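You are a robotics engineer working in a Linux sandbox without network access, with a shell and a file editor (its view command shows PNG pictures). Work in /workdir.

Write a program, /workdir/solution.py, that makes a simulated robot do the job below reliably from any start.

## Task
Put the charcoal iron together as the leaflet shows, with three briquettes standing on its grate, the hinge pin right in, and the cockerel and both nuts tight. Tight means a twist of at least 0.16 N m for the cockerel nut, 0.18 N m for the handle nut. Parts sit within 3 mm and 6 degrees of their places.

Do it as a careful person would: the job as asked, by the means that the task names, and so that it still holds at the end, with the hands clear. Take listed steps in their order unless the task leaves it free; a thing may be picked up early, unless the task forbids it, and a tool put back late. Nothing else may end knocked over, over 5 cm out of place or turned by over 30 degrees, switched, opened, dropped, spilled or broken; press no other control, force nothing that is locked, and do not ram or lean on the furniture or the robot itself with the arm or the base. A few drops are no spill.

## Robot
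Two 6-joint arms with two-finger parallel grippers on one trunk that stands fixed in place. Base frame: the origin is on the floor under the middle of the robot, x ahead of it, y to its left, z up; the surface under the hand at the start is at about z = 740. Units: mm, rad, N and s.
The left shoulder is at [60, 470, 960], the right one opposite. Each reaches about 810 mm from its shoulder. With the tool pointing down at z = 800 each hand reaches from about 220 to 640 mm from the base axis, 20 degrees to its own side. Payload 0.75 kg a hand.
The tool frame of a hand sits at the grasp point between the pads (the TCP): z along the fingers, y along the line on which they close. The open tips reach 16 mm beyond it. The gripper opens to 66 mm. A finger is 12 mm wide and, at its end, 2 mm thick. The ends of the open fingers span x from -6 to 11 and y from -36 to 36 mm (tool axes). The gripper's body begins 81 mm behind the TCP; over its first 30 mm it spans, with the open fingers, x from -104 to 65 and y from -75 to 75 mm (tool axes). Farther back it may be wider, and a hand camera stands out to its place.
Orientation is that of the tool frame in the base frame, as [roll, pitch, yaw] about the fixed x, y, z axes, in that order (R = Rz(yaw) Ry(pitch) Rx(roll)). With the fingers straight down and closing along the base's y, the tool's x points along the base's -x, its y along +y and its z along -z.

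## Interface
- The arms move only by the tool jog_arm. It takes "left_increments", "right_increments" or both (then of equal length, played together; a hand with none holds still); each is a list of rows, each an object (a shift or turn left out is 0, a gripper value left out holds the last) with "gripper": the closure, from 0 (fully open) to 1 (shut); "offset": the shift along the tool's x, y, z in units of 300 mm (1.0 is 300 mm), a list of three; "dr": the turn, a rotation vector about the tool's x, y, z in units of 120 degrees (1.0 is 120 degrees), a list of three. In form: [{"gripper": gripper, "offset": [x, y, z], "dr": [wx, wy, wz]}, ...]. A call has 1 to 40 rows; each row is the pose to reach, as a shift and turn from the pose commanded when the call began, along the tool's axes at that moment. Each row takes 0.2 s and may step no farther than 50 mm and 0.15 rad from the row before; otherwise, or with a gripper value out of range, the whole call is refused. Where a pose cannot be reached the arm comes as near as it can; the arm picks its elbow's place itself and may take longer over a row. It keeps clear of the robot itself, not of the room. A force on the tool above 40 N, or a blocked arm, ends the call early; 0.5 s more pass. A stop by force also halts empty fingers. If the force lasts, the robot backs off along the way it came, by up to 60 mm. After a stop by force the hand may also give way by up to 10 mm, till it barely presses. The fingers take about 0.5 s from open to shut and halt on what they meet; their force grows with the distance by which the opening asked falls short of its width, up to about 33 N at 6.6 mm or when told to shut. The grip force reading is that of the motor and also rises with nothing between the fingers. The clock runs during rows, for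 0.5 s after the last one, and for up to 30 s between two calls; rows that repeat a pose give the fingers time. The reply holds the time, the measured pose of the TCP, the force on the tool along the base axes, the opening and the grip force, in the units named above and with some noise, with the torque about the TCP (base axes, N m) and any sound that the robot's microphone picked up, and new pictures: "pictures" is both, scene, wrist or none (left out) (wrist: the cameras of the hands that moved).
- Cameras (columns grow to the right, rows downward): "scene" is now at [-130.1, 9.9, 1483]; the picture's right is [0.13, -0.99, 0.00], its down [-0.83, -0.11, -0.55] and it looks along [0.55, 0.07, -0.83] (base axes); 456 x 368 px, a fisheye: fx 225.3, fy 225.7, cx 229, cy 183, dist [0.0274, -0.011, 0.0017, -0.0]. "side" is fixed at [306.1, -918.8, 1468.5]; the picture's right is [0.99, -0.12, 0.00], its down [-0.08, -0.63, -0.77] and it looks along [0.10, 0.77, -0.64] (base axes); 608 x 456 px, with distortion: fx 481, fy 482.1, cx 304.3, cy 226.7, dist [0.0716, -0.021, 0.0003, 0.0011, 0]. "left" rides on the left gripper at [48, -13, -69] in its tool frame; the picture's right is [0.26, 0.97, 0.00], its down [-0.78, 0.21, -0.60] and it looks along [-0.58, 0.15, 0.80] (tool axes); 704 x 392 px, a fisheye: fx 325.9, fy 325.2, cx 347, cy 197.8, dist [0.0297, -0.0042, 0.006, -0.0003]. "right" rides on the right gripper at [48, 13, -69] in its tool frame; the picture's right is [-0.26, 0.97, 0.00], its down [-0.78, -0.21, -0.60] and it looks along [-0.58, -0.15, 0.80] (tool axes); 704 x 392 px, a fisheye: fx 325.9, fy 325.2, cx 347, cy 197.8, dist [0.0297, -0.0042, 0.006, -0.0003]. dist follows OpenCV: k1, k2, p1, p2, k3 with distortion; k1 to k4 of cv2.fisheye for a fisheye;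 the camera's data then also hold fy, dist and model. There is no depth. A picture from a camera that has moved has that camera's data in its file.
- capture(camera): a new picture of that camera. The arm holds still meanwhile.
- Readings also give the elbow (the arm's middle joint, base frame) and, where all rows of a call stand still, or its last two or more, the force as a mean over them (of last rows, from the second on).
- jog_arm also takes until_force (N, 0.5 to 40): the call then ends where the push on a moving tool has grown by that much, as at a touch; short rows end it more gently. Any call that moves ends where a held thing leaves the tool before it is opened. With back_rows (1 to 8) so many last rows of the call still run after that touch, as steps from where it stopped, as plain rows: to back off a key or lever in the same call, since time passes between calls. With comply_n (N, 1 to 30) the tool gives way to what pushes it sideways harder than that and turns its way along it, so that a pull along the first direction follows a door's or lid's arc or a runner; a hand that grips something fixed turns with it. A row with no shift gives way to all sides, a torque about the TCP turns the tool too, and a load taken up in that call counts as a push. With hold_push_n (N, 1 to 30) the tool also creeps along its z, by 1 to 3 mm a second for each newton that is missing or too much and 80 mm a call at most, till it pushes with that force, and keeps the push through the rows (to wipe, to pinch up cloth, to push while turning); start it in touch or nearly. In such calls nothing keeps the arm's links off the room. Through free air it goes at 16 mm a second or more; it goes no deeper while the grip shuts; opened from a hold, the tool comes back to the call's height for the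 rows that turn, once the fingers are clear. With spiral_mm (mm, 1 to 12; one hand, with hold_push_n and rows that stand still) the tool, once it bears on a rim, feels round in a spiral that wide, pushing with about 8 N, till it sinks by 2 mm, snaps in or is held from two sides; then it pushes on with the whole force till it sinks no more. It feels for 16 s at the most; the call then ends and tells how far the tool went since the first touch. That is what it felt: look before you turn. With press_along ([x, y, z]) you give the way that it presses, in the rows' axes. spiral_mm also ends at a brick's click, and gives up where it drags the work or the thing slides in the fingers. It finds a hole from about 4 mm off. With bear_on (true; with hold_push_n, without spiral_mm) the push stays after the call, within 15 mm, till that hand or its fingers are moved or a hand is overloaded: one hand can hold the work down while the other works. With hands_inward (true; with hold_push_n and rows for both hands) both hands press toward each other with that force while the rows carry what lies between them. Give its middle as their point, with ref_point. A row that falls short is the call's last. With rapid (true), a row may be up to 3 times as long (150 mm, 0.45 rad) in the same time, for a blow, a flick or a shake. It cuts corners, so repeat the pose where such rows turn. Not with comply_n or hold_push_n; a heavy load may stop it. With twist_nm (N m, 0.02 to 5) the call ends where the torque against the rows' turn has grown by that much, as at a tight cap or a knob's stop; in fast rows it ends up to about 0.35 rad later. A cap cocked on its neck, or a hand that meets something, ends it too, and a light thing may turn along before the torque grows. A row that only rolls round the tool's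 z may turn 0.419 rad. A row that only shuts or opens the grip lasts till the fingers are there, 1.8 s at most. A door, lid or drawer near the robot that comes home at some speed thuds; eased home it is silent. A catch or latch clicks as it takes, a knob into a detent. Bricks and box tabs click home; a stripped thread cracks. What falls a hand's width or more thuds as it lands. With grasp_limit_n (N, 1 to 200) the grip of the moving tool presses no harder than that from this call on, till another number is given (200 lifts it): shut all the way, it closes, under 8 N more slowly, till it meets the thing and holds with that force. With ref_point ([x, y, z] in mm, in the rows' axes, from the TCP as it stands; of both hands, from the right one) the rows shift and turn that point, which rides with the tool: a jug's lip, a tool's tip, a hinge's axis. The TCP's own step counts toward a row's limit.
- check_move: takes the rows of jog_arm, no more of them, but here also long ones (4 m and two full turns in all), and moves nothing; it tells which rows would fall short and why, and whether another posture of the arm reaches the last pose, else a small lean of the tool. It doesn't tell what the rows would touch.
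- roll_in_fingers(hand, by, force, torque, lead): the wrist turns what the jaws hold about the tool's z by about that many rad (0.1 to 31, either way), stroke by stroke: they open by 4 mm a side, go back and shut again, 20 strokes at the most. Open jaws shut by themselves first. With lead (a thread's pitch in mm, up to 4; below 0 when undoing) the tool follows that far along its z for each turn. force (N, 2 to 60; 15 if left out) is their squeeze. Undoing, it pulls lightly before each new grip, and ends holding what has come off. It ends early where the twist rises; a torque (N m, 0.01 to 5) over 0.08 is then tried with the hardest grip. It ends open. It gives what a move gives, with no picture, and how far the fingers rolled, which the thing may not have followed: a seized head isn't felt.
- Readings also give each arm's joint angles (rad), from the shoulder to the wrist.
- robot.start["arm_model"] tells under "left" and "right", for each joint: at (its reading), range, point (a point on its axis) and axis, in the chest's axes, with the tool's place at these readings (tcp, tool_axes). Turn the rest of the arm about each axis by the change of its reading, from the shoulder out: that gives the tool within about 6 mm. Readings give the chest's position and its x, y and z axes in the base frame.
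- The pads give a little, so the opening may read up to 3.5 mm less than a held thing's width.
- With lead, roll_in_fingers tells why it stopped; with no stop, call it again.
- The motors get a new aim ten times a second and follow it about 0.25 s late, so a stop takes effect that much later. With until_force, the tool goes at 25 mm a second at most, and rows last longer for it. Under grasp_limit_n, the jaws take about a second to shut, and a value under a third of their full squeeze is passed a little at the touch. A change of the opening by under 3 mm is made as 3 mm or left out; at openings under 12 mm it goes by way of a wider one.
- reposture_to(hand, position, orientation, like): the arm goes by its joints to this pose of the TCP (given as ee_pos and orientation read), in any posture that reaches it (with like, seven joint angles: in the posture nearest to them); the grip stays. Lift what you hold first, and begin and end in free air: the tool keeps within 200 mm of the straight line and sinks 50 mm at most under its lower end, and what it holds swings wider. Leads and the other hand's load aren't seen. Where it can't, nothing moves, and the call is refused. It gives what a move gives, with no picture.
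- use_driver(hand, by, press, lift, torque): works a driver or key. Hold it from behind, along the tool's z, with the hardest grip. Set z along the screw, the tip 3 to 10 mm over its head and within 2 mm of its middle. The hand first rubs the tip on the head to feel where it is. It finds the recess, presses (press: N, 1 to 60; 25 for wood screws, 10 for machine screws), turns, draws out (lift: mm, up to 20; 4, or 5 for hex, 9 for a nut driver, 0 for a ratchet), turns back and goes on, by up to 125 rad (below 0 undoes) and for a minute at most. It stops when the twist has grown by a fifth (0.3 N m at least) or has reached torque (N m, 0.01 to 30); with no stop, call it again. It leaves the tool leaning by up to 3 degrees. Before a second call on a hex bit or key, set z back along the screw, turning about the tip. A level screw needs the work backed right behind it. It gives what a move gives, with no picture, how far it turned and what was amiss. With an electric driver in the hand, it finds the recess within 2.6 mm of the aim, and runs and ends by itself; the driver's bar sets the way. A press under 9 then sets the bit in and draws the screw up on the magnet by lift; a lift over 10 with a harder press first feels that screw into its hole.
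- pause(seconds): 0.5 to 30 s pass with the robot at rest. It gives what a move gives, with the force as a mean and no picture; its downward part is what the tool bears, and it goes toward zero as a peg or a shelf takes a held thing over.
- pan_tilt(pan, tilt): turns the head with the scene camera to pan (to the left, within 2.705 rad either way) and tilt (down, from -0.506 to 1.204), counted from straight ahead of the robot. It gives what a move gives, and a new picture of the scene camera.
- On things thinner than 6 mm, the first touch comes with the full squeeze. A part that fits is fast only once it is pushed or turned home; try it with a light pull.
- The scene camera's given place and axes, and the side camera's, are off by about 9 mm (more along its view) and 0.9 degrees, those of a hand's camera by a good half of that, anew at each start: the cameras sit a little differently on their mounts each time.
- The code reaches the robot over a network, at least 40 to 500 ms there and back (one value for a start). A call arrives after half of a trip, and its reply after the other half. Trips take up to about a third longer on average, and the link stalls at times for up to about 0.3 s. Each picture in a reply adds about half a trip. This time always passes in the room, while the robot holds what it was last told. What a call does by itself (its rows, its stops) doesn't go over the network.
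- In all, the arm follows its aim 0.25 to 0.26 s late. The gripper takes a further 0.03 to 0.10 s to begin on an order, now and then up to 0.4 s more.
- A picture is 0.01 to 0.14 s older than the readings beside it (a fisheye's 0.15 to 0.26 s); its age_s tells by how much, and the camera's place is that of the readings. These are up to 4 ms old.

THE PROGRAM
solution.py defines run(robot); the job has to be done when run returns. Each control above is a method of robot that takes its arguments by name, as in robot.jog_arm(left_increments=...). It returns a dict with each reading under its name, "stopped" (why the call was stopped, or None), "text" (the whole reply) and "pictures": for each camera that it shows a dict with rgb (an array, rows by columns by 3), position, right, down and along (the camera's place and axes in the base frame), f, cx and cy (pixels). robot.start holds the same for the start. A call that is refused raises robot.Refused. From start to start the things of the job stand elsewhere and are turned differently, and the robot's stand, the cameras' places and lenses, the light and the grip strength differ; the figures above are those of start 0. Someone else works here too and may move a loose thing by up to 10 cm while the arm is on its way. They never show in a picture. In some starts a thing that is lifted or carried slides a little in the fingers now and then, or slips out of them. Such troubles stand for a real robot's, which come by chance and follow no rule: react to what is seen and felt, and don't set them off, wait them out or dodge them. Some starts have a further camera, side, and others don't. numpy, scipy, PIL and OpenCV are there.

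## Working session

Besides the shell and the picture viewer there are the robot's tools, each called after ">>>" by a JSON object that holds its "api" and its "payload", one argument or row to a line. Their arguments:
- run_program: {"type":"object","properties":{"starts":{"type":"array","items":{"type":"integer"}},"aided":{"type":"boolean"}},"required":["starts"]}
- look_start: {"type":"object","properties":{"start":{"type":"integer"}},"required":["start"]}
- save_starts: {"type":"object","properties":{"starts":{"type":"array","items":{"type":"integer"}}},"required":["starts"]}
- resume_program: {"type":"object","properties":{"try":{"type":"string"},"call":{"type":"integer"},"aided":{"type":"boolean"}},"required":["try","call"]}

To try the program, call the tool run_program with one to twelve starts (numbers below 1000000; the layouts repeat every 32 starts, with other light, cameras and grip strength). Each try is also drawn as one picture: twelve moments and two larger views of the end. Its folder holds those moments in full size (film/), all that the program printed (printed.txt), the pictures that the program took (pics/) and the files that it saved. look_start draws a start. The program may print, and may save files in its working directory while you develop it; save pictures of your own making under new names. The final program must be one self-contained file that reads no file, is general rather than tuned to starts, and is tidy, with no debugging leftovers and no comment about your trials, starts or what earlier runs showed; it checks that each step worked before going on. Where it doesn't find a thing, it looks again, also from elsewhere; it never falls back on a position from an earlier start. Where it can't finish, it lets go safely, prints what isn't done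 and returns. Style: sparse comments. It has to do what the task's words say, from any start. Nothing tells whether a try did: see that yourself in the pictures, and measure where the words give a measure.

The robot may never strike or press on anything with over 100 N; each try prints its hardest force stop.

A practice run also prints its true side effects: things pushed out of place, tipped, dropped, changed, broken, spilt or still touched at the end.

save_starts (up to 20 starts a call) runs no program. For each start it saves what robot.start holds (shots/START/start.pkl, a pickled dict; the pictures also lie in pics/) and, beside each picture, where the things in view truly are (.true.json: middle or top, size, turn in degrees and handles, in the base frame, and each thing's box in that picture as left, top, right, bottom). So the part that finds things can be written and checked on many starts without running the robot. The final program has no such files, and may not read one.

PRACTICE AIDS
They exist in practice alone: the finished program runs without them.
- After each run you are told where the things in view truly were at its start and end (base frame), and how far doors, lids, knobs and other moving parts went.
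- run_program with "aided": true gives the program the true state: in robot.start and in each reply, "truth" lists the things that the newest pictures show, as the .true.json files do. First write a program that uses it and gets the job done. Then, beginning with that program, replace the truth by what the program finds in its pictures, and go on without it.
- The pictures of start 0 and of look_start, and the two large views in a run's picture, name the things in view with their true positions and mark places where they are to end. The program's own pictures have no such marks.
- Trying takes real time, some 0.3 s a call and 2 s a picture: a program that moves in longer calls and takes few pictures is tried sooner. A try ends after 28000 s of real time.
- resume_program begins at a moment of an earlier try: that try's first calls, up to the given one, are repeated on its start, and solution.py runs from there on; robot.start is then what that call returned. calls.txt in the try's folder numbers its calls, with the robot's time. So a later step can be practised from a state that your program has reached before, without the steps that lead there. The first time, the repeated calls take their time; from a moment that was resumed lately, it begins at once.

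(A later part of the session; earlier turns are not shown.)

```bash
cd /workdir; ls; wc -l src/*.py; cat mk.sh
```

```text
all6.sh
boxfit.py
cam.py
dev.py
devtail.py
ex0.py
kin.pkl
kin.py
lib.py
mk.sh
models.py
ob.pkl
par.json
pics
plot.py
rec.py
runs
sheet.py
shots
show.py
solution.py
src
src_v1
start0
t1.py
t10.py
t11.py
t12.py
t13.py
t14.py
t15.py
t16.py
t2.py
t3.py
t4.py
t5.py
t6.py
t7.py
t8.py
t9.py
truth0.pkl
v
worlds
x1.py
x2.py
   99 src/a_geom.py
  135 src/b_shape.py
  163 src/c_parts.py
  209 src/d_view.py
  190 src/e_arm.py
  307 src/f_world.py
  114 src/g_kinds.py
  224 src/h_shop.py
  238 src/i_plan.py
  138 src/j_hands.py
  201 src/k_job.py
 2018 total
#!/bin/bash
cd /workdir; cat src/*.py devtail.py > solution.py; echo "STOP_AT,STOP_HELD=${1:-99},${2:-0}" >> solution.py; python3 -c "
exec(open('solution.py').read())" && echo built
```

```bash
cd /workdir; cat src/a_geom.py src/b_shape.py src/c_parts.py
```

```text
"""Assembles the charcoal iron with two arms, guided by the cameras on the hands.

The parts' edges are fitted in the pictures, and one Kalman filter follows the parts' poses together with
the errors of the arms' joints and camera mounts. Lengths are in mm, poses are 4 x 4 matrices.
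"""
import copy
from collections import Counter
from functools import lru_cache
from types import SimpleNamespace

import cv2
import numpy as np
from scipy.ndimage import uniform_filter
from scipy.spatial import ConvexHull
from scipy.spatial.transform import Rotation

DEG = np.pi / 180
X, Y, Z = np.eye(3)
TABLE = 740.0
norm = np.linalg.norm


class Trouble(Exception):
    """A step did not work."""


# Geometry

def unit(v):
    return v / (norm(v, axis=-1, keepdims=True) + 1e-12)


def frame(p=(0, 0, 0), R=None):
    T = np.zeros(np.shape(p)[:-1] + (4, 4)) + np.eye(4)
    T[..., :3, 3] = p
    if R is not None:
        T[..., :3, :3] = R
    return T


def shift(x=0.0, y=0.0, z=0.0):
    return frame(np.stack(np.broadcast_arrays(x, y, z), -1))


def skew(v):
    return np.array([[0, -v[2], v[1]], [v[2], 0, -v[0]], [-v[1], v[0], 0]])


def turn(axis, degrees):
    a = np.asarray(degrees)[..., None, None] * DEG
    K = skew(axis)
    return frame(np.zeros(a.shape[:-2] + (3,)), np.eye(3) + np.sin(a) * K + (1 - np.cos(a)) * (K @ K))


def twist(v):
    return frame(v[..., :3], Rotation.from_rotvec(v[..., 3:]).as_matrix())


def untwist(T):
    return np.concatenate([T[..., :3, 3], Rotation.from_matrix(T[..., :3, :3]).as_rotvec()], -1)


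def inv(T):
    R = np.swapaxes(T[..., :3, :3], -1, -2)
    return frame(-(R @ T[..., :3, 3:])[..., 0], R)


def carry(T, P):
    P = np.asarray(P)
    return P @ np.swapaxes(T[..., :3, :3], -1, -2) + (T[..., None, :3, 3] if P.ndim > 1 else T[..., :3, 3])


def adjoint(T):
    R = T[:3, :3]
    return np.block([[R, skew(T[:3, 3]) @ R], [np.zeros((3, 3)), R]])


def heading(v):
    return np.arctan2(v[..., 1], v[..., 0]) / DEG


def wrap(degrees):
    return (degrees + 180) % 360 - 180


def angle(a, b):
    return np.arccos(np.clip((unit(a) * unit(b)).sum(-1), -1, 1)) / DEG


def blend(A, B, t):
    return A @ twist(untwist(inv(A) @ B) * np.asarray(t)[..., None])


def spread(mm, degrees):
    return np.diag(np.r_[np.broadcast_to(mm, 3), np.broadcast_to(degrees, 3) * DEG] ** 2)


def mesh(*ranges):
    return [a.ravel() for a in np.meshgrid(*ranges, indexing="ij")]


# Shapes

class Piece:
    """A stack of outlines (counter-clockwise about the stacking direction) joined by facets."""

    def __init__(self, rings, tone, solid=True, drawn=True):
        r = np.array(rings, float)
        nxt = np.roll(r, -1, 1)
        side = unit(np.cross(nxt[1:] - r[:-1], r[1:] - nxt[:-1]))
        cap = unit(np.cross(r - r[:, :1], nxt - r[:, :1]).sum(1))
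        faces = np.concatenate([np.broadcast_to(-cap[0], side[:1].shape), side,
                                np.broadcast_to(cap[-1], side[:1].shape)])
        around = np.stack([r, nxt, faces[:-1], faces[1:]], 2).reshape(-1, 4, 3)
        along = np.stack([r[:-1], r[1:], np.roll(side, 1, 1), side], 2).reshape(-1, 4, 3)
        self.edges = np.concatenate([around, along])
        if callable(drawn):
            self.edges = self.edges[drawn(self.edges[:, :2].mean(1))]
        elif not drawn:
            self.edges = self.edges[:0]
        self.sharp = (self.edges[:, 2] * self.edges[:, 3]).sum(1) < 0.78
        self.points = r.reshape(-1, 3) if solid else None
        self.tone = tone

    def moved(self, T):
        self.edges = np.concatenate([carry(T, self.edges[:, :2]), self.edges[:, 2:] @ T[:3, :3].T], 1)
        if self.points is not None:
            self.points = carry(T, self.points)
        return self


def prism(outline, z0, z1, tone, **options):
    return Piece([[(x, y, z) for x, y in outline] for z in (z0, z1)], tone, **options)


def box(xs, ys, zs, tone, **options):
    (a, b), (c, d) = sorted(xs), sorted(ys)
    return prism([(a, c), (b, c), (b, d), (a, d)], *zs, tone, **options)


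def circle(radius, n=20, x=0.0, y=0.0):
    a = np.arange(n) * 2 * np.pi / n
    return np.c_[x + radius * np.cos(a), y + radius * np.sin(a)]


def lathe(profile, tone, n=20, x=0.0, y=0.0, **options):
    return Piece([np.c_[circle(r, n, x, y), np.full(n, z)] for r, z in profile], tone, **options)


def mark(outline, z, tone, closed=True):
    """A line on a face that looks along +z, such as a hole's rim."""
    piece = prism(outline, z - 1, z, tone, solid=False)
    n = len(outline)
    piece.edges = piece.edges[n:2 * n - (not closed)]
    piece.edges[:, 2] = Z
    piece.sharp = np.ones(len(piece.edges), bool)
    return piece


class Shape:
    def __init__(self, pieces):
        self.edges = np.concatenate([p.edges for p in pieces])
        self.sharp = np.concatenate([p.sharp for p in pieces])
        self.tone = np.concatenate([np.full(len(p.edges), p.tone) for p in pieces])
        self.hulls = [ConvexHull(p.points) for p in pieces if p.points is not None]
        planes = [np.unique(h.equations.round(4), axis=0) for h in self.hulls]
        self.planes = np.concatenate(planes).astype(np.float32)
        self.first = np.cumsum([0] + [len(p) for p in planes[:-1]])
        self.corners = np.concatenate([h.points[h.vertices] for h in self.hulls])
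        self.centre = (self.corners.min(0) + self.corners.max(0)) / 2
        self.half = np.ptp(self.corners, axis=0) / 2
        self.radius = norm(self.corners - self.centre, axis=1).max()

    @lru_cache(None)
    def skin(self, pitch):
        """Points all over the surface, about pitch apart."""
        points = [self.corners]
        for hull in self.hulls:
            for a, b, c in hull.points[hull.simplices]:
                n = int(1.5 * max(norm(b - a), norm(c - b), norm(a - c)) / pitch) + 1
                i, j = np.tril_indices(n + 1)
                points.append(a + np.outer(i / n, b - a) + np.outer(j / n, c - b))
        points = np.concatenate(points)
        points = points[self.depth(points) > -0.5]
        points = points[np.argsort(-norm(points - self.centre, axis=1))]
        return points[np.unique(np.round(points / pitch), axis=0, return_index=True)[1]]

    def depth(self, P):
        """Roughly the distance of points from the shape, negative inside."""
        d = np.float32(P) @ self.planes[:, :3].T + self.planes[:, 3]
        return np.maximum.reduceat(d, self.first, axis=1).min(1)

    def distance(self, P):
        """The least distance of each set of points from the shape, a lower bound where it is large."""
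        d = (abs(P - self.centre) - self.half).max(-1)
        near = d < 16
        if near.any():
            d[near] = np.maximum(d[near], self.depth(P[near]))
        return d.min(-1)

    def hides(self, eye, P, grow=-0.25, reach=1.0):
        """Whether the shape lies between the eye and each point."""
        ray = P - eye
        t = np.clip(ray @ (self.centre - eye) / (ray * ray).sum(1), 0, reach)
        near = norm(eye + ray * t[:, None] - self.centre, axis=1) < self.radius + max(grow, 0)
        out = np.zeros(len(P), bool)
        if near.any():
            rate = np.float32(ray[near]) @ self.planes[:, :3].T
            rate[rate == 0] = 1e-9
            t = np.float32(grow - self.planes[:, :3] @ eye - self.planes[:, 3]) / rate
            enter = np.maximum.reduceat(np.where(rate < 0, t, 0), self.first, axis=1)
            leave = np.minimum.reduceat(np.where(rate > 0, t, reach), self.first, axis=1)
            out[near] = (np.maximum(enter, 0) < np.minimum(leave, reach)).any(1)
        return out

    def seen_edges(self, eye, pitch):
        """Points on the edges that show from the eye, about pitch (rad) apart."""
        a, b, n1, n2 = self.edges.transpose(1, 0, 2)
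        sight = eye - (a + b) / 2
        f1, f2 = (n1 * sight).sum(1) > 0, (n2 * sight).sum(1) > 0
        use = np.flatnonzero((f1 != f2) | (self.sharp & f1))
        seen = norm(np.cross(b - a, unit(sight)), axis=1) / norm(sight, axis=1)
        ends = np.cumsum(seen[use]) / pitch
        at = np.arange(0.5, ends[-1], 1.0) if len(use) else np.zeros(0)
        k = np.searchsorted(ends, at)
        e = use[k]
        t = 1 - (ends[k] - at) * pitch / seen[e]
        P = a[e] + (b - a)[e] * t[:, None]
        out = unit(np.cross((b - a)[e], P - eye))
        out *= np.where((out * (n1 + n2)[e]).sum(1) < 0, -1, 1)[:, None]
        keep = ~self.hides(eye, P)
        beyond = P + out * norm(P - eye, axis=1)[:, None] * 0.005
        rim = (f1 != f2)[e] & ~self.hides(eye, beyond, 0, 9)
        return SimpleNamespace(P=P[keep], out=out[keep], rim=rim[keep], tone=self.tone[e][keep])


# The parts. The iron's frame has its origin under the rear wall, x toward the nose and z up.

IRON, STEEL, BRASS, RED, WOOD, BARE, BORE = range(7)
STATIONS = np.array([0, 24.8, 63.7, 104.2, 134.7, 164.7, 195.3, 220])
WIDTHS = np.array([43.8, 49.8, 53.7, 52.8, 47.7, 36.7, 19.3, 1.3])
SOLE, FLOOR, RIM, WALL, DECK, LID = 7.8, 11.8, 78.2, 4.0, 166.7, 2.8
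BAYS = np.array([29.7, 77.6, 125.4])
HINGE_X, HINGE_Z, LUG = -12.9, 86.5, 41.7
FRONT_STUD, FRONT_TOP = 189.0, 92.4
STUDS, STUD_TOP = (30.0, 140.0), 102.3
SHORT, LONG = 20.0, 38.0
BIRD = np.array([
    (3.2, 14.8), (4.4, 20.4), (16.2, 29.6), (14.6, 37.2), (18.9, 36.2), (14.9, 44.9), (19.6, 43.0), (17.2, 49.0),
    (11.1, 51.2), (5.6, 45.5), (3.6, 36.7), (-1.4, 33.6), (-7.0, 37.5), (-9.1, 44.1), (-10.0, 52.9), (-15.2, 53.8),
    (-19.1, 51.8), (-18.4, 48.0), (-22.4, 45.6), (-17.7, 44.1), (-17.6, 40.9), (-15.7, 39.1), (-15.8, 30.5),
    (-12.3, 23.3), (-5.7, 18.9), (-4.7, 13.9)])
BOTH = (-1, 1)


def half_width(x):
    return np.interp(x, STATIONS, WIDTHS)


def mirrored(x, w):
    return np.r_[np.c_[x, -np.array(w)], np.c_[x, w][::-1]]


def wall_piece(a, b, side, z, **options):
    u, v = half_width([a, b])
    outline = np.array([(a, u - WALL), (b, v - WALL), (b, v), (a, u)]) * [1, side]
    return prism(outline[::side], z, RIM, IRON, **options)


def body_shape():
    def top(middle):
        return middle[:, 2] > RIM - 1

    outline = mirrored(STATIONS, WIDTHS)
    nose = np.r_[DECK, STATIONS[6:]]
    pieces = [prism(outline, SOLE, RIM - 5, IRON, solid=False, drawn=lambda middle: middle[:, 2] < RIM - 12),
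              prism(outline, 0, SOLE, STEEL, drawn=False),
              prism(mirrored(nose, half_width(nose)), SOLE, RIM, IRON, drawn=top),
              box((0, WALL), (-WIDTHS[0], WIDTHS[0]), (SOLE, RIM), IRON, drawn=top),
              lathe([(2.8, RIM), (2.8, FRONT_TOP)], STEEL, 12, FRONT_STUD),
              box((-7.2, 0), (-17, 17), (9.5, 16.5), IRON),
              mark(circle(11, 16, 34.5), 0, IRON).moved(turn(Y, -90))]
    notches = 21 + 20.96 * np.arange(7)
    for s in BOTH:
        pieces += [box((-21.6, 0), (s * 34.2, s * LUG), (65, 95), IRON),
                   box((-7.2, 0), (s * 17, s * 26), (9.5, 46.4), IRON)]
        pieces += [mark(circle(3.65, 12, HINGE_X, s * HINGE_Z), y, IRON).moved(turn(X, 90 * s)) for y in (-34.2, LUG)]
        pieces += [wall_piece(a, b, s, SOLE, drawn=False) for a, b in zip(STATIONS, np.r_[STATIONS[1:5], DECK])]
        pieces += [wall_piece(a, b, s, RIM - 5, solid=False, drawn=top)
                   for a, b in zip(np.r_[WALL, notches + 6], np.r_[notches - 6, DECK])]
    return Shape(pieces)


def lid_shape():
    return Shape([prism(mirrored(STATIONS, WIDTHS), 0, LID, IRON),
                  box((-21, 0), (-32.8, 32.8), (0, 15.5), IRON),
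                  box((65.8, 107.7), (-7.7, 7.7), (LID, 16.5), IRON),
                  mark(circle(4.4, 12, FRONT_STUD + 0.3), LID, IRON),
                  *(lathe([(2.8, LID), (2.8, STUD_TOP)], STEEL, 12, x) for x in STUDS),
                  *(mark(circle(3.5, 12, -13.1, s * 7.8), 32.8, IRON).moved(turn(X, 90 * s)) for s in BOTH)])


def grate_shape():
    outline = mirrored([0.7, 19.1, 58.4, 99, 129.7, 160], [39, 44.1, 48.2, 47.3, 42.1, 29.6])
    slots = np.add.outer(BAYS, [-11.9, 0, 11.9]).ravel()
    return Shape([prism(outline, 5.9, 9.5, IRON), prism(outline * [0.9, 0.8] + [8, 0], 0, 5.9, IRON, drawn=False),
                  *(box((x - 1.8, x + 1.8), (-12.6, 12.6), (9.5, top), IRON)
                    for x, top in ((5.2, 15.3), (53.4, 56), (101.7, 56), (149.9, 15.3))),
                  *(box((3.5, 151.5), (s * 22.1, s * 23.8), (9.5, 13.3), IRON) for s in BOTH),
                  *(mark(mirrored([x - 2.6, x + 2.6], [19.3, 19.3]), 9.5, IRON) for x in slots)])


def briquette_shape():
    return Shape([lathe([(19, 0), (19, 44)], IRON, 6), mark(circle(4.5, 12), 44, IRON)])


def shutter_shape():
    return Shape([prism(mirrored([0, 2.6, 46], [18.2, 20.8, 20.8]), 0, 2.6, BRASS),
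                  box((34.3, 45.6), (-8.8, 8.8), (2.6, 12.5), BRASS)])


def pin_shape():
    return Shape([lathe([(6, 0), (8, 2), (8, 16)], BRASS), lathe([(2.45, 16), (2.45, 99), (1.2, 104)], STEEL, 12)])


def cockerel_shape():
    lobes = [0, 1, 24, 25], [1, 2, 11, 22, 23, 24], [2, 3, 5, 7, 8, 9, 10, 11], [11, 12, 13, 21, 22], \
        [13, 14, 15, 16, 17, 19, 21]
    bird = [prism(BIRD, -3.5, 3.5, BRASS, solid=False)] + [prism(BIRD[i], -3.5, 3.5, BRASS, drawn=False) for i in lobes]
    return Shape([*(piece.moved(turn(X, 90)) for piece in bird),
                  lathe([(12.5, 0), (12.5, 4.4), (10.8, 9.5), (6.8, 14.9)], BRASS),
                  mark(circle(4), 0, BRASS).moved(turn(X, 180))])


def sleeve_shape(length):
    return Shape([lathe([(8.1, 0), (8.1, length)], STEEL), mark(circle(3.45), length, STEEL),
                  mark(circle(3.45), 0, STEEL).moved(turn(X, 180))])


def shield_shape():
    a = np.linspace(0, np.pi / 2, 6)
    corner = np.c_[55.7 + 18.3 * np.cos(a), 8.7 + 18.3 * np.sin(a)]
    half = np.r_[corner, corner[::-1] * [-1, 1]]
    return Shape([prism(np.r_[half, -half], 0, 2, BRASS), *(mark(circle(3.6, 12, s * 55), 2, BRASS) for s in BOTH)])


def handle_shape():
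    grip = lathe([(11.6 - 2.2 * u * u, 39.5 * u) for u in np.linspace(-1, 1, 7)], RED)
    return Shape([grip.moved(shift(z=11.5) @ turn(Y, 90)),
                  *(box((s * 39.5, s * 72), (-11.5, 11.5), (0, 23), RED) for s in BOTH),
                  *(mark(circle(4.4, 12, s * 55.4), 23, RED) for s in BOTH)])


def nut_shape():
    return Shape([lathe([(7.7, 0), (7.7, 5.8)], BRASS), lathe([(12.7, 5.8), (12.7, 13.4), (11.7, 14.8)], BRASS),
                  mark(circle(3), 14.8, BRASS)])


def board_shape():
    return Shape([box((-80, 80), (-125, 125), (0, 8), WOOD), box((15.5, 73.5), (10.2, 30.2), (8, 23.7), WOOD),
                  box((65.8, 76.6), (-79, -61.2), (8, 16.1), WOOD),
                  *(lathe([(2.7, 8), (2.7, 17.3)], WOOD, 8, -55, y) for y in range(-100, 101, 50))])


def stand_shape():
    return Shape([box((-50, 50), (-35, 35), (0, 6), WOOD),
                  *(box((s * 26, s * 34), (t * 27.5, t * 35), (6, 19), WOOD) for s in BOTH for t in BOTH)])


def leaflet_shape():
    side = [(0, 0), (200, 0), (129, 265), (122, 268), (-3, 3)]
    return Shape([prism(side, -207, 207, STEEL, drawn=False).moved(turn(X, 90))])


@lru_cache(None)
def finger_shape(gap):
    side = np.array([(8.4, 16), (19.7, -39.5), (26.8, -46.7), (28.8, -52.9), (28.4, -59.6), (26.8, -65.4),
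                     (24, -81), (-26, -81), (-20.6, -39.5), (-1.5, 16)])
    inner = gap / 2 + 0.09 * (16 - side[:, 1])
    outer = gap / 2 + np.where(side[:, 1] > 0, 1.9, 25.3 + 0.32 * (-39.5 - side[:, 1]))
    pieces = []
    for s in BOTH:
        rings = np.array([np.c_[side[:, 0], s * y, side[:, 1]] for y in (inner, outer)])[::s]
        pieces += [Piece(rings, IRON, solid=False, drawn=lambda middle: middle[:, 2] > -64),
                   Piece(rings[:, [0, 1, 8, 9]], IRON, drawn=False), Piece(rings[:, 1:9], IRON, drawn=False)]
    return Shape(pieces)


@lru_cache(None)
def palm_shape(side):
    return Shape([box((-26, 26), (-76, 76), (-125, -81), IRON), box((-35, 35), (-35, 35), (-215, -125), IRON),
                  box((-106, -55), (-24, 24), (-150, -92), IRON), box((-60, -26), (-24, 24), (-160, -120), IRON),
                  box((36, 64), (0, side * 26), (-92, -60), IRON)])


PLATFORM = Shape([box((-400, 182), (-640, 640), (TABLE, 835), IRON),
                  *(lathe([(80, 835), (80, 1000)], IRON, 12, 60, s * 470) for s in BOTH)])
```

```bash
cd /workdir; cat src/d_view.py src/e_arm.py
```

```text
# Pictures

def camera_pose(picture):
    axes = np.array([picture["right"], picture["down"], picture["along"]]).T
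    return frame(picture["position"], Rotation.from_matrix(axes).as_matrix())


def soft(x):
    return 1 / (1 + np.exp(-np.clip(x, -30, 30)))


def pick(image, uv):
    """An image's values at any array of pixel positions."""
    flat = np.float32(uv).reshape(-1, 2)
    n = len(flat)
    flat = np.concatenate([flat, np.zeros((-n % 256 + 256, 2), np.float32)]).reshape(-1, 256, 2)
    out = cv2.remap(image, flat, None, cv2.INTER_LINEAR, borderMode=cv2.BORDER_REPLICATE)
    return out.reshape(-1, *image.shape[2:])[:n].reshape(uv.shape[:-1] + image.shape[2:]) / np.float32(255)


def backdrop(image, mask, default):
    """The smooth level of an image where the mask is set, spread over the rest."""
    pair = cv2.resize(np.float32(np.dstack([image * mask, mask])), None, fx=0.125, fy=0.125, interpolation=cv2.INTER_AREA)
    pair = cv2.GaussianBlur(pair, (0, 0), 3) + 0.1 * cv2.GaussianBlur(pair, (0, 0), 10)
    return cv2.resize((pair[..., 0] + 0.002 * default) / (pair[..., 1] + 0.002), image.shape[::-1])


class View:
    """A fisheye picture, with maps of its edges and of how much each pixel looks like each material."""

    def __init__(self, picture, tint=None):
        self.f = np.array([picture["f"], picture["fy"]])
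        self.c = np.array([picture["cx"], picture["cy"]])
        self.k = np.array(picture["dist"])
        self.rgb = picture["rgb"]
        self.size = np.array(self.rgb.shape[1::-1])
        pixels = np.dstack(np.indices(self.rgb.shape[:2])[::-1])
        self.free = np.uint8(255) * (norm((pixels - self.c) / self.f, axis=2) < 1.04)
        self.coarse = self.rays(pixels[1::4, 1::4] + 0.5).reshape(-1, 3)

        rgb = cv2.GaussianBlur(np.float32(self.rgb), (0, 0), 0.85) + 4
        self.slope = [np.int16(cv2.Sobel(rgb, cv2.CV_32F, *d, ksize=1) * 127.5) for d in ((1, 0), (0, 1))]
        light = rgb.mean(2)
        u, v = np.log(rgb[..., 0] / rgb[..., 1]), np.log(rgb[..., 1] / rgb[..., 2])
        if tint is None:
            table = (light > 110) & (u > -0.03) & (u < 0.2) & (v > 0.13) & (v < 0.36)
            tint = (np.median(u[table]), np.median(v[table])) if table.sum() > 500 else (0.1, 0.22)
        self.tint = tint
        u, v = u - tint[0], v - tint[1]
        table = (light > 80) & (abs(u) < 0.06) & (abs(v + 0.02) < 0.08)
        light = light / (np.median(light[table]) if table.sum() > 500 else 180)
        table &= light > 0.7
        u, v = u - backdrop(u, table, 0), v - backdrop(v, table, 0)
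        wood = soft((u - 0.11) / 0.025) * soft((0.2 - v + u) / 0.05) * soft((v - u + 0.16) / 0.04)
        light = light / backdrop(light, table | ((wood > 0.5) & (light > 0.6)), 1)
        lit = soft((light - 0.16) / 0.03)
        brass, red = soft((v - u - 0.2) / 0.05), soft((u - 0.38 - 0.3 * np.maximum(v - 0.3, 0)) / 0.05)
        self.light = np.uint8(255 * np.minimum(light, 1))
        self.like = np.uint8(255 * np.array([
            soft((0.66 - light) / 0.05) * soft((0.17 - v) / 0.04) * soft((0.2 - u) / 0.04) * soft((u + 0.2) / 0.03),
            np.maximum(soft((-0.07 - v) / 0.018), soft((0.72 - light) / 0.04) * (1 - brass) * (1 - red)),
            brass * lit, red * lit, wood * soft((light - 0.33) / 0.05),
            soft((0.08 - abs(u)) / 0.015) * soft((0.09 - abs(v - 0.02)) / 0.015) * soft((light - 0.5) / 0.05),
            soft((0.62 - light / cv2.morphologyEx(light, cv2.MORPH_CLOSE, np.ones((9, 9)))) / 0.06)]))

    def project(self, P):
        r = np.hypot(P[..., 0], P[..., 1]) + 1e-9
        a = np.minimum(np.arctan2(r, P[..., 2]), 1.7)
        s, k = a * a, self.k
        bent = a * (1 + s * (k[0] + s * (k[1] + s * (k[2] + s * k[3]))))
        return self.c + self.f * P[..., :2] * (bent / r)[..., None]

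    def rays(self, uv):
        m = (np.asarray(uv, float) - self.c) / self.f
        bent = norm(m, axis=-1) + 1e-9
        a, k = bent, self.k
        for _ in range(6):
            s = a * a
            a = bent / (1 + s * (k[0] + s * (k[1] + s * (k[2] + s * k[3]))))
        return np.concatenate([m * (np.sin(a) / bent)[..., None], np.cos(a)[..., None]], -1)

    def shows(self, uv, border=4):
        inside = ((uv > border) & (uv < self.size - 1 - border)).all(-1)
        return inside & (pick(self.free, uv) > 0.9)

    def edges_of(self, shape, T, others=(), pitch=4.0):
        """The visible edge points of a shape at T; T and the other things are in the camera's frame."""
        e = shape.seen_edges(inv(T)[:3, 3], pitch / self.f[0])
        Q = carry(T, e.P)
        keep = self.shows(self.project(Q))
        for other, where in others:
            back = inv(where)
            keep[keep] = ~other.hides(back[:3, 3], carry(back, Q[keep]), 0.3, 0.985)
        e.share = np.full(len(keep), (keep & e.rim).sum() / (e.rim.sum() + 1e-9))
        return SimpleNamespace(**{k: v[keep] for k, v in vars(e).items()})

    def lay(self, e, T):
        """Pixels and outward normals of edge points, and how a shift of a point moves it along that normal."""
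        Q = carry(T, e.P)
        uv = self.project(Q)
        J = np.stack([self.project(Q + 0.01 * a) - uv for a in (X, Y, Z)], -1) / 0.01 @ T[:3, :3]
        run = np.einsum("nij,nj->ni", J, np.cross(e.out, unit(Q) @ T[:3, :3]))
        n = unit(run[:, ::-1] * [1, -1])
        n *= np.sign(np.einsum("ni,nij,nj->n", n, J, e.out))[:, None]
        return uv, n, np.einsum("ni,nij->nj", n, J)

    def nearest_edges(self, e, uv, n, reach):
        """For each point, how far along its normal the likeliest edge lies, and how clear that edge is."""
        steps = np.arange(-np.ceil(reach) - 1, np.ceil(reach) + 1.1, 0.5)
        line = uv[:, None] + n[:, None] * steps[:, None]
        band = line[:, :, None] + (n[:, ::-1] * [1, -1])[:, None, None] * np.array([-1.5, 0, 1.5])[:, None]
        gx, gy = (pick(s, band).mean(2) for s in self.slope)
        nx, ny = n[:, 0, None, None], n[:, 1, None, None]
        across = gx * nx + gy * ny
        g, askew = norm(across, axis=2), norm(gx * ny - gy * nx, axis=2)
        like = np.zeros((2, *g.shape))
        for tone in np.unique(e.tone):
            i = e.tone == tone
            like[:, i] = pick(self.like[tone], np.array([line[i] + n[i, None] * d for d in (-2.5, 2.5)]))
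        inner = 0.08 + 0.92 * np.minimum(*like)
        outer = (0.1 + 0.9 * like[0]) * (1 - 0.6 * like[1])
        outer = np.where((e.tone == STEEL)[:, None], np.maximum(outer, 0.45), outer)
        clear = np.where(e.rim[:, None], outer, np.maximum(0.6 * inner, 0.25 * (e.tone == STEEL)[:, None]))
        clear = clear * g * g / (g * g + 8 + 50 * pick(self.light, line) + 3 * askew * askew) * (pick(self.free, line) > 0.9)
        clear[:, 1:-1] *= (g[:, 1:-1] >= g[:, :-2]) & (g[:, 1:-1] > g[:, 2:])
        best = 1 + np.argmax((clear * (g + 1) ** 0.3 * np.exp(-(steps / reach) ** 2))[:, 1:-1], axis=1)
        i = np.arange(len(uv))
        a, b, c = g[i, best - 1], g[i, best], g[i, best + 1]
        return steps[best] + 0.25 * np.clip((a - c) / (a - 2 * b + c - 1e-6), -1, 1), clear[i, best]

    def covered(self, shapes, grow):
        """The pixels that shapes, posed in the camera's frame and grown by some mm, cover."""
        mask = np.zeros(len(self.coarse), bool)
        for shape, T in shapes:
            back = inv(T)
            mask |= shape.hides(back[:3, 3], carry(back, 2000 * self.coarse), grow)
        mask = np.float32(mask).reshape(self.size[1] // 4, -1)
        return cv2.resize(mask, tuple(self.size), interpolation=cv2.INTER_LINEAR) > 0.2

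    def fit(self, shape, T, prior, cov, others, reaches, pitch):
        """Slides a shape from T onto the picture's edges; cov is the doubt of the prior, in the shape's frame."""
        stiff = np.linalg.inv(cov)
        for step, reach in enumerate(reaches):
            if step % 2 == 0:
                e = self.edges_of(shape, T, others, pitch)
                if e.rim.sum() < 4:
                    return SimpleNamespace(T=T, score=0.0, count=0.0, share=0.0, doubt=0.0)
            uv, n, G = self.lay(e, T)
            d, clear = self.nearest_edges(e, uv, n, reach)
            J = np.c_[G, np.cross(e.P, G)]
            off, x = untwist(inv(prior) @ T), np.zeros(6)
            for _ in range(4):
                r = d - J @ x
                w = clear / (1 + (r / (0.45 * reach)) ** 2) ** 2 / (0.5 + 0.35 * reach) ** 2
                info = J.T @ (J * w[:, None])
                x = np.linalg.solve(info + stiff, J.T @ (w * d) - stiff @ off)
            T = T @ twist(x)
        off = untwist(inv(prior) @ T)
        hit = np.minimum(clear * 1.6, 1) * np.exp(-0.5 * (r / 0.9) ** 2)
        weight = np.where(e.rim, 1, 0.3)
        noise = np.linalg.inv(info + 1e-3 * stiff)
        return SimpleNamespace(T=T, score=hit @ weight / weight.sum(), count=weight.sum() * pitch, share=e.share[0],
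                               doubt=off @ stiff @ off, error=noise @ (info + stiff) @ off, noise=noise)

    def seek(self, shape, T, cov, others=(), pitch=None):
        """The best fit of a shape that is expected at T, searched for as widely as its covariance asks."""
        size = shape.radius * self.f[0] / norm(carry(T, shape.centre))
        pitch = pitch or np.clip(size / 18, 2, 6)
        e = self.edges_of(shape, T, others, 2 * pitch)
        if e.rim.sum() < 3:
            return SimpleNamespace(T=T, score=0.0, count=0.0, share=0.0, doubt=0.0)
        G = self.lay(e, T)[2]
        J = np.c_[G, np.cross(e.P, G)]
        reach = 2.5 * np.sqrt(np.percentile((J @ cov * J).sum(1), 80))
        starts = [T]
        if reach > max(6, min(size / 5, 12)):
            starts += [U for _, U in self.scan(shape, T, min(reach, 90), 2)]
        first = np.clip(reach, 3, np.clip(size / 5, 4, 16))
        reaches = np.geomspace(first, 1.6, 4 if first < 5 else 6 if first < 9 else 10)
        fits = [self.fit(shape, U, T, cov, others, reaches, pitch) for U in starts]
        return max(fits, key=lambda f: f.score * f.count / (f.count + size) - 0.004 * f.doubt)

    def scan(self, shape, T, reach, keep):
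        """The best places of a shape's outline within reach (pixels) of T, as (score, pose)."""
        size = shape.radius * self.f[0] / norm(carry(T, shape.centre))
        e = shape.seen_edges(inv(T)[:3, 3], np.clip(size / 10, 2.5, 30) / self.f[0])
        if e.rim.sum() < 8:
            return []
        uv, n, _ = self.lay(e, T)
        gap = np.clip(size / 14, 2, 5)
        steps = np.arange(-(reach // gap), reach // gap + 1) * gap
        moves = np.stack(np.meshgrid(steps, steps), -1)
        score = np.zeros(moves.shape[:2])
        for tone in np.unique(e.tone[e.rim]):
            i = e.rim & (e.tone == tone)
            at = moves[:, :, None] + uv[i]
            within, beyond = (pick(self.like[tone], at + n[i] * d * gap) for d in (-1, 1))
            score += np.where(self.shows(at, 0), within * (1 - 0.75 * beyond), 0.3).sum(2)
        score /= e.rim.sum()
        peaks = np.argwhere(score >= cv2.dilate(score, np.ones((5, 5))))
        peaks = sorted(peaks, key=lambda p: -score[tuple(p)])[:keep]
        middle = uv.mean(0)
        found = []
        for p in peaks:
            a, b = self.rays(middle), self.rays(middle + moves[tuple(p)])
            found.append((score[tuple(p)], turn(unit(np.cross(a, b)), angle(a, b)) @ T))
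        return found


# The arms. Their six joints are the waist, shoulder, elbow, forearm roll, wrist pitch and wrist roll.

LOW = np.array([-1.9, -1.815, 0.035, -3.054, 0.15, -3.054])
HIGH = np.array([1.9, 1.2217, 3.1067, 3.054, 2.199, 3.054])
# With these limits the left elbow stays under the shelf on the wall
STOOPED = np.array([-1.9, 0.04, 0.035, -3.054, 0.15, -3.054])
PARKED = np.array([0.1, 0.14, 1.35, 0, 1.95, 0])
UPPER_ARM, CRANK, FOREARM, HAND = np.hypot(300, 59.55), np.arctan2(59.55, 300), 300.0, 199.8
OPEN = 66.0
DOWN = turn(Y, 180)
PAD = shift(3.4, 0, 10)
# How far each joint comes to rest from its aim, by weight and by friction
SAG, DRAG = np.array([[0, 0.9, 0.5, 0, 0, 0], [0.08, 0.6, 0.3, 0.07, 0.12, 0.14]]) * DEG


def shoulder(side):
    return np.array([60.0, -470.0 * side, 960.0])


def forward(side, q):
    a = np.moveaxis(np.asarray(q), -1, 0) / DEG
    return (frame(shoulder(side)) @ turn(Z, side * a[0]) @ turn(Y, a[1]) @ shift(59.55, 0, 300) @ turn(Y, a[2] - 90)
            @ shift(FOREARM) @ turn(X, side * a[3]) @ turn(Y, a[4]) @ turn(X, side * a[5]) @ shift(HAND) @ turn(Y, 90))


def inverse(side, T):
    """The joints for tool poses, and how far (rad) they are from a limit, negative beyond it."""
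    w = T[..., :3, 3] - T[..., :3, 2] * HAND - shoulder(side)
    waist, r = np.arctan2(w[..., 1], w[..., 0]), np.hypot(w[..., 0], w[..., 1])
    spare = UPPER_ARM + FOREARM - 6 - norm(w, axis=-1)
    d = np.clip(norm(w, axis=-1), 30, UPPER_ARM + FOREARM - 3)
    rise = np.arctan2(r, w[..., 2])
    upper = rise - np.arccos((UPPER_ARM ** 2 + d * d - FOREARM ** 2) / (2 * UPPER_ARM * d))
    pitch = np.arctan2(UPPER_ARM * np.cos(upper) - d * np.cos(rise), d * np.sin(rise) - UPPER_ARM * np.sin(upper))
    M = turn(Y, -pitch / DEG) @ turn(Z, -waist / DEG) @ T @ turn(Y, -90)
    q = np.stack([side * waist, upper - CRANK, pitch + np.pi / 2 - upper + CRANK,
                  side * np.arctan2(M[..., 1, 0], -M[..., 2, 0]), np.arccos(np.clip(M[..., 0, 0], -1, 1)),
                  side * np.arctan2(M[..., 0, 1], M[..., 0, 2])], -1)
    return q, np.minimum(np.minimum(q - LOW, HIGH - q).min(-1), spare / 100)


def attitude(yaw=0.0, lean=0.0, toward=0.0):
    """A tool that points down, turned by yaw and then leant so that its fingers point toward a heading."""
    return turn(Z, toward) @ turn(Y, -np.asarray(lean)) @ turn(Z, np.asarray(yaw) - toward) @ DOWN


def eased(n):
    t = np.arange(1, n + 1) / n
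    return t - 0.4 * np.sin(2 * np.pi * t) / (2 * np.pi)


class Arm:
    """One arm. Its joints truly stand at the readings plus the offsets, which the filter finds."""

    def __init__(self, robot, name, slot):
        self.robot, self.name, self.side = robot, name, 1 if name == "right" else -1
        self.slot, self.mount_slot = slice(slot, slot + 6), slice(slot + 6, slot + 12)
        self.low = LOW if name == "right" else STOOPED
        self.offsets, self.sense, self.drag = np.zeros(6), np.zeros(6), DRAG.copy()
        self.doubt = np.diag(np.r_[np.zeros(6), 0.3 * DRAG] ** 2)
        self.unlearn()
        self.held, self.opening, self.halted = None, OPEN, False
        self.take(robot.start)
        self.lose_step()
        self.read_at_picture = self.read
        self.mount = inv(self.reading) @ camera_pose(robot.start["pictures"][name])

    def take(self, reply):
        def value(key):
            return np.array(reply[f"{self.name}_{key}"])

        self.reply = reply
        self.reading = frame(value("ee_pos"), Rotation.from_euler("xyz", value("orientation")).as_matrix())
        self.read = inverse(self.side, self.reading)[0]
        self.gap, self.force = float(value("finger_gap")), value("wrist_force")
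        return reply

    @property
    def joints(self):
        return self.read + self.offsets

    @property
    def pose(self):
        return forward(self.side, self.joints)

    @property
    def goal(self):
        """The joints that the arm was last sent to."""
        return self.target + self.offsets

    def jacobian(self, q):
        return untwist(inv(forward(self.side, q)) @ forward(self.side, q + 1e-5 * np.eye(6))).T / 1e-5

    def solve(self, T):
        q, slack = inverse(self.side, T)
        return q, np.minimum(slack, np.minimum(q - self.offsets - self.low, HIGH - q + self.offsets).min(-1))

    def play(self, path, opening=None, rest=0, **options):
        """Runs one call through a path of joints, aiming past them by their lag, and lets the arm rest for some rows."""
        aims, aim, place = [], self.aim, self.read
        self.sense = np.zeros(6)
        for self.target in np.asarray(path) - self.offsets:
            moving = abs(self.target - place) > 0.04 * DEG
            self.sense = np.where(moving, np.sign(self.target - place), self.sense)
            place = np.where(moving, self.target, place)
            aim = np.where(self.sense != 0, self.target - self.sag + self.sense * self.drag, aim)
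            aims.append(np.clip(aim, LOW - 0.05 * np.eye(6)[4], HIGH))
        self.aim, start = aims[-1], self.aim
        return self.send(inv(forward(self.side, start)) @ forward(self.side, aims), opening, rest, **options)

    def send(self, moves, opening=None, rest=0, **options):
        rows = [{"offset": (s[:3] / 300).tolist(), "dr": (s[3:] / (120 * DEG)).tolist()} for s in untwist(moves)]
        rows += rows[-1:] * rest
        if opening is not None:
            self.opening = opening
            rows = [dict(row, gripper=1 - opening / OPEN) for row in rows]
        reply = self.take(self.robot.jog_arm(**{self.name + "_increments": rows}, **options))
        self.halted = bool(reply["stopped"]) or "out of reach" in reply["text"]
        if self.halted or {"hold_push_n", "comply_n"} & set(options):
            self.lose_step()
        return reply

    def lose_step(self):
        """A call that ends early or gives way leaves the commanded pose known only roughly."""
        self.target, self.aim, self.in_step = self.read, self.read - self.sag, False

    def regain_step(self):
        if self.in_step:
            return
        self.aim = np.clip(self.read - self.sag, LOW + 0.02, HIGH - 0.02)
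        T = forward(self.side, self.aim)
        self.take(self.robot.reposture_to(
            hand=self.name, position=T[:3, 3].tolist(), like=np.insert(self.aim, 2, 0).tolist(),
            orientation=Rotation.from_matrix(T[:3, :3]).as_euler("xyz").tolist()))
        self.target, self.in_step = self.read, True

    def unlearn(self):
        """The sag changes with the posture and the load."""
        self.sag = SAG.copy()
        self.doubt[:6] = self.doubt[:, :6] = 0
        self.doubt[:6, :6] = np.diag((np.array([0.08, 0.5, 0.5, 0.2, 0.3, 0.2]) * DEG) ** 2)

    def between(self, a, b, step, straight=False):
        """Joints on the way from a to b, near enough to one another to be rows."""
        T = forward(self.side, a + np.outer(np.linspace(0, 1, 11), b - a))
        moves = untwist(inv(T[:-1]) @ T[1:])
        t = eased(int(14 * max(norm(moves[:, :3], axis=1).max() / step, norm(moves[:, 3:], axis=1).max() / 0.12)) + 1)
        if straight and abs(b - a).max() < 1:
            return inverse(self.side, blend(T[0], T[-1], t))[0]
        return a + np.outer(t, b - a)

    def follow(self, path, opening=None, rest=0, **options):
        for i in range(0, len(path), 22):
            last = i + 22 >= len(path)
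            reply = self.play(path[i:i + 22], opening, rest * last, **{k: v for k, v in options.items() if last or k != "pictures"})
            if self.halted:
                break
        return reply

    def glide(self, T, step=12, opening=None, rest=2, **options):
        """Moves the tool in a straight line."""
        start = forward(self.side, self.goal)
        move = untwist(inv(start) @ T)
        n = int(max(norm(move[:3]) / step, norm(move[3:]) / 0.08)) + 1
        return self.follow(self.solve(blend(start, T, np.arange(1, n + 1) / n))[0], opening, rest, **options)

    def miss(self, point=PAD):
        """How far a point of the tool is from where it was sent, in the robot's axes."""
        return (forward(self.side, self.goal) @ point - self.pose @ point)[:3, 3]

    def tune(self):
        """Learns the joints' sag and drag from where the last move, a free one, has ended."""
        moved = self.sense != 0
        J = self.jacobian(self.joints)
        back = np.linalg.inv(J)
        noise = back @ spread(0.3, 0.08) @ back.T + np.eye(6) * (0.04 * DEG) ** 2
        H = np.c_[np.eye(6), -np.diag(self.sense)][moved]
        self.doubt[:6, :6] += 0.3 * noise + np.diag((np.array([0, 0.03, 0.03, 0, 0, 0]) * DEG) ** 2)
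        gain = np.linalg.solve(H @ self.doubt @ H.T + noise[moved][:, moved], H @ self.doubt).T
        change = gain @ (self.read - self.target)[moved]
        self.sag, self.drag = self.sag + change[:6], np.maximum(self.drag + change[6:], 0)
        self.doubt -= gain @ H @ self.doubt
        self.sense = np.zeros(6)

    def grip(self, opening, **options):
        """Moves the fingers alone."""
        self.opening = opening
        return self.take(self.robot.jog_arm(**{self.name + "_increments": [{"gripper": 1 - opening / OPEN}]}, **options))
```

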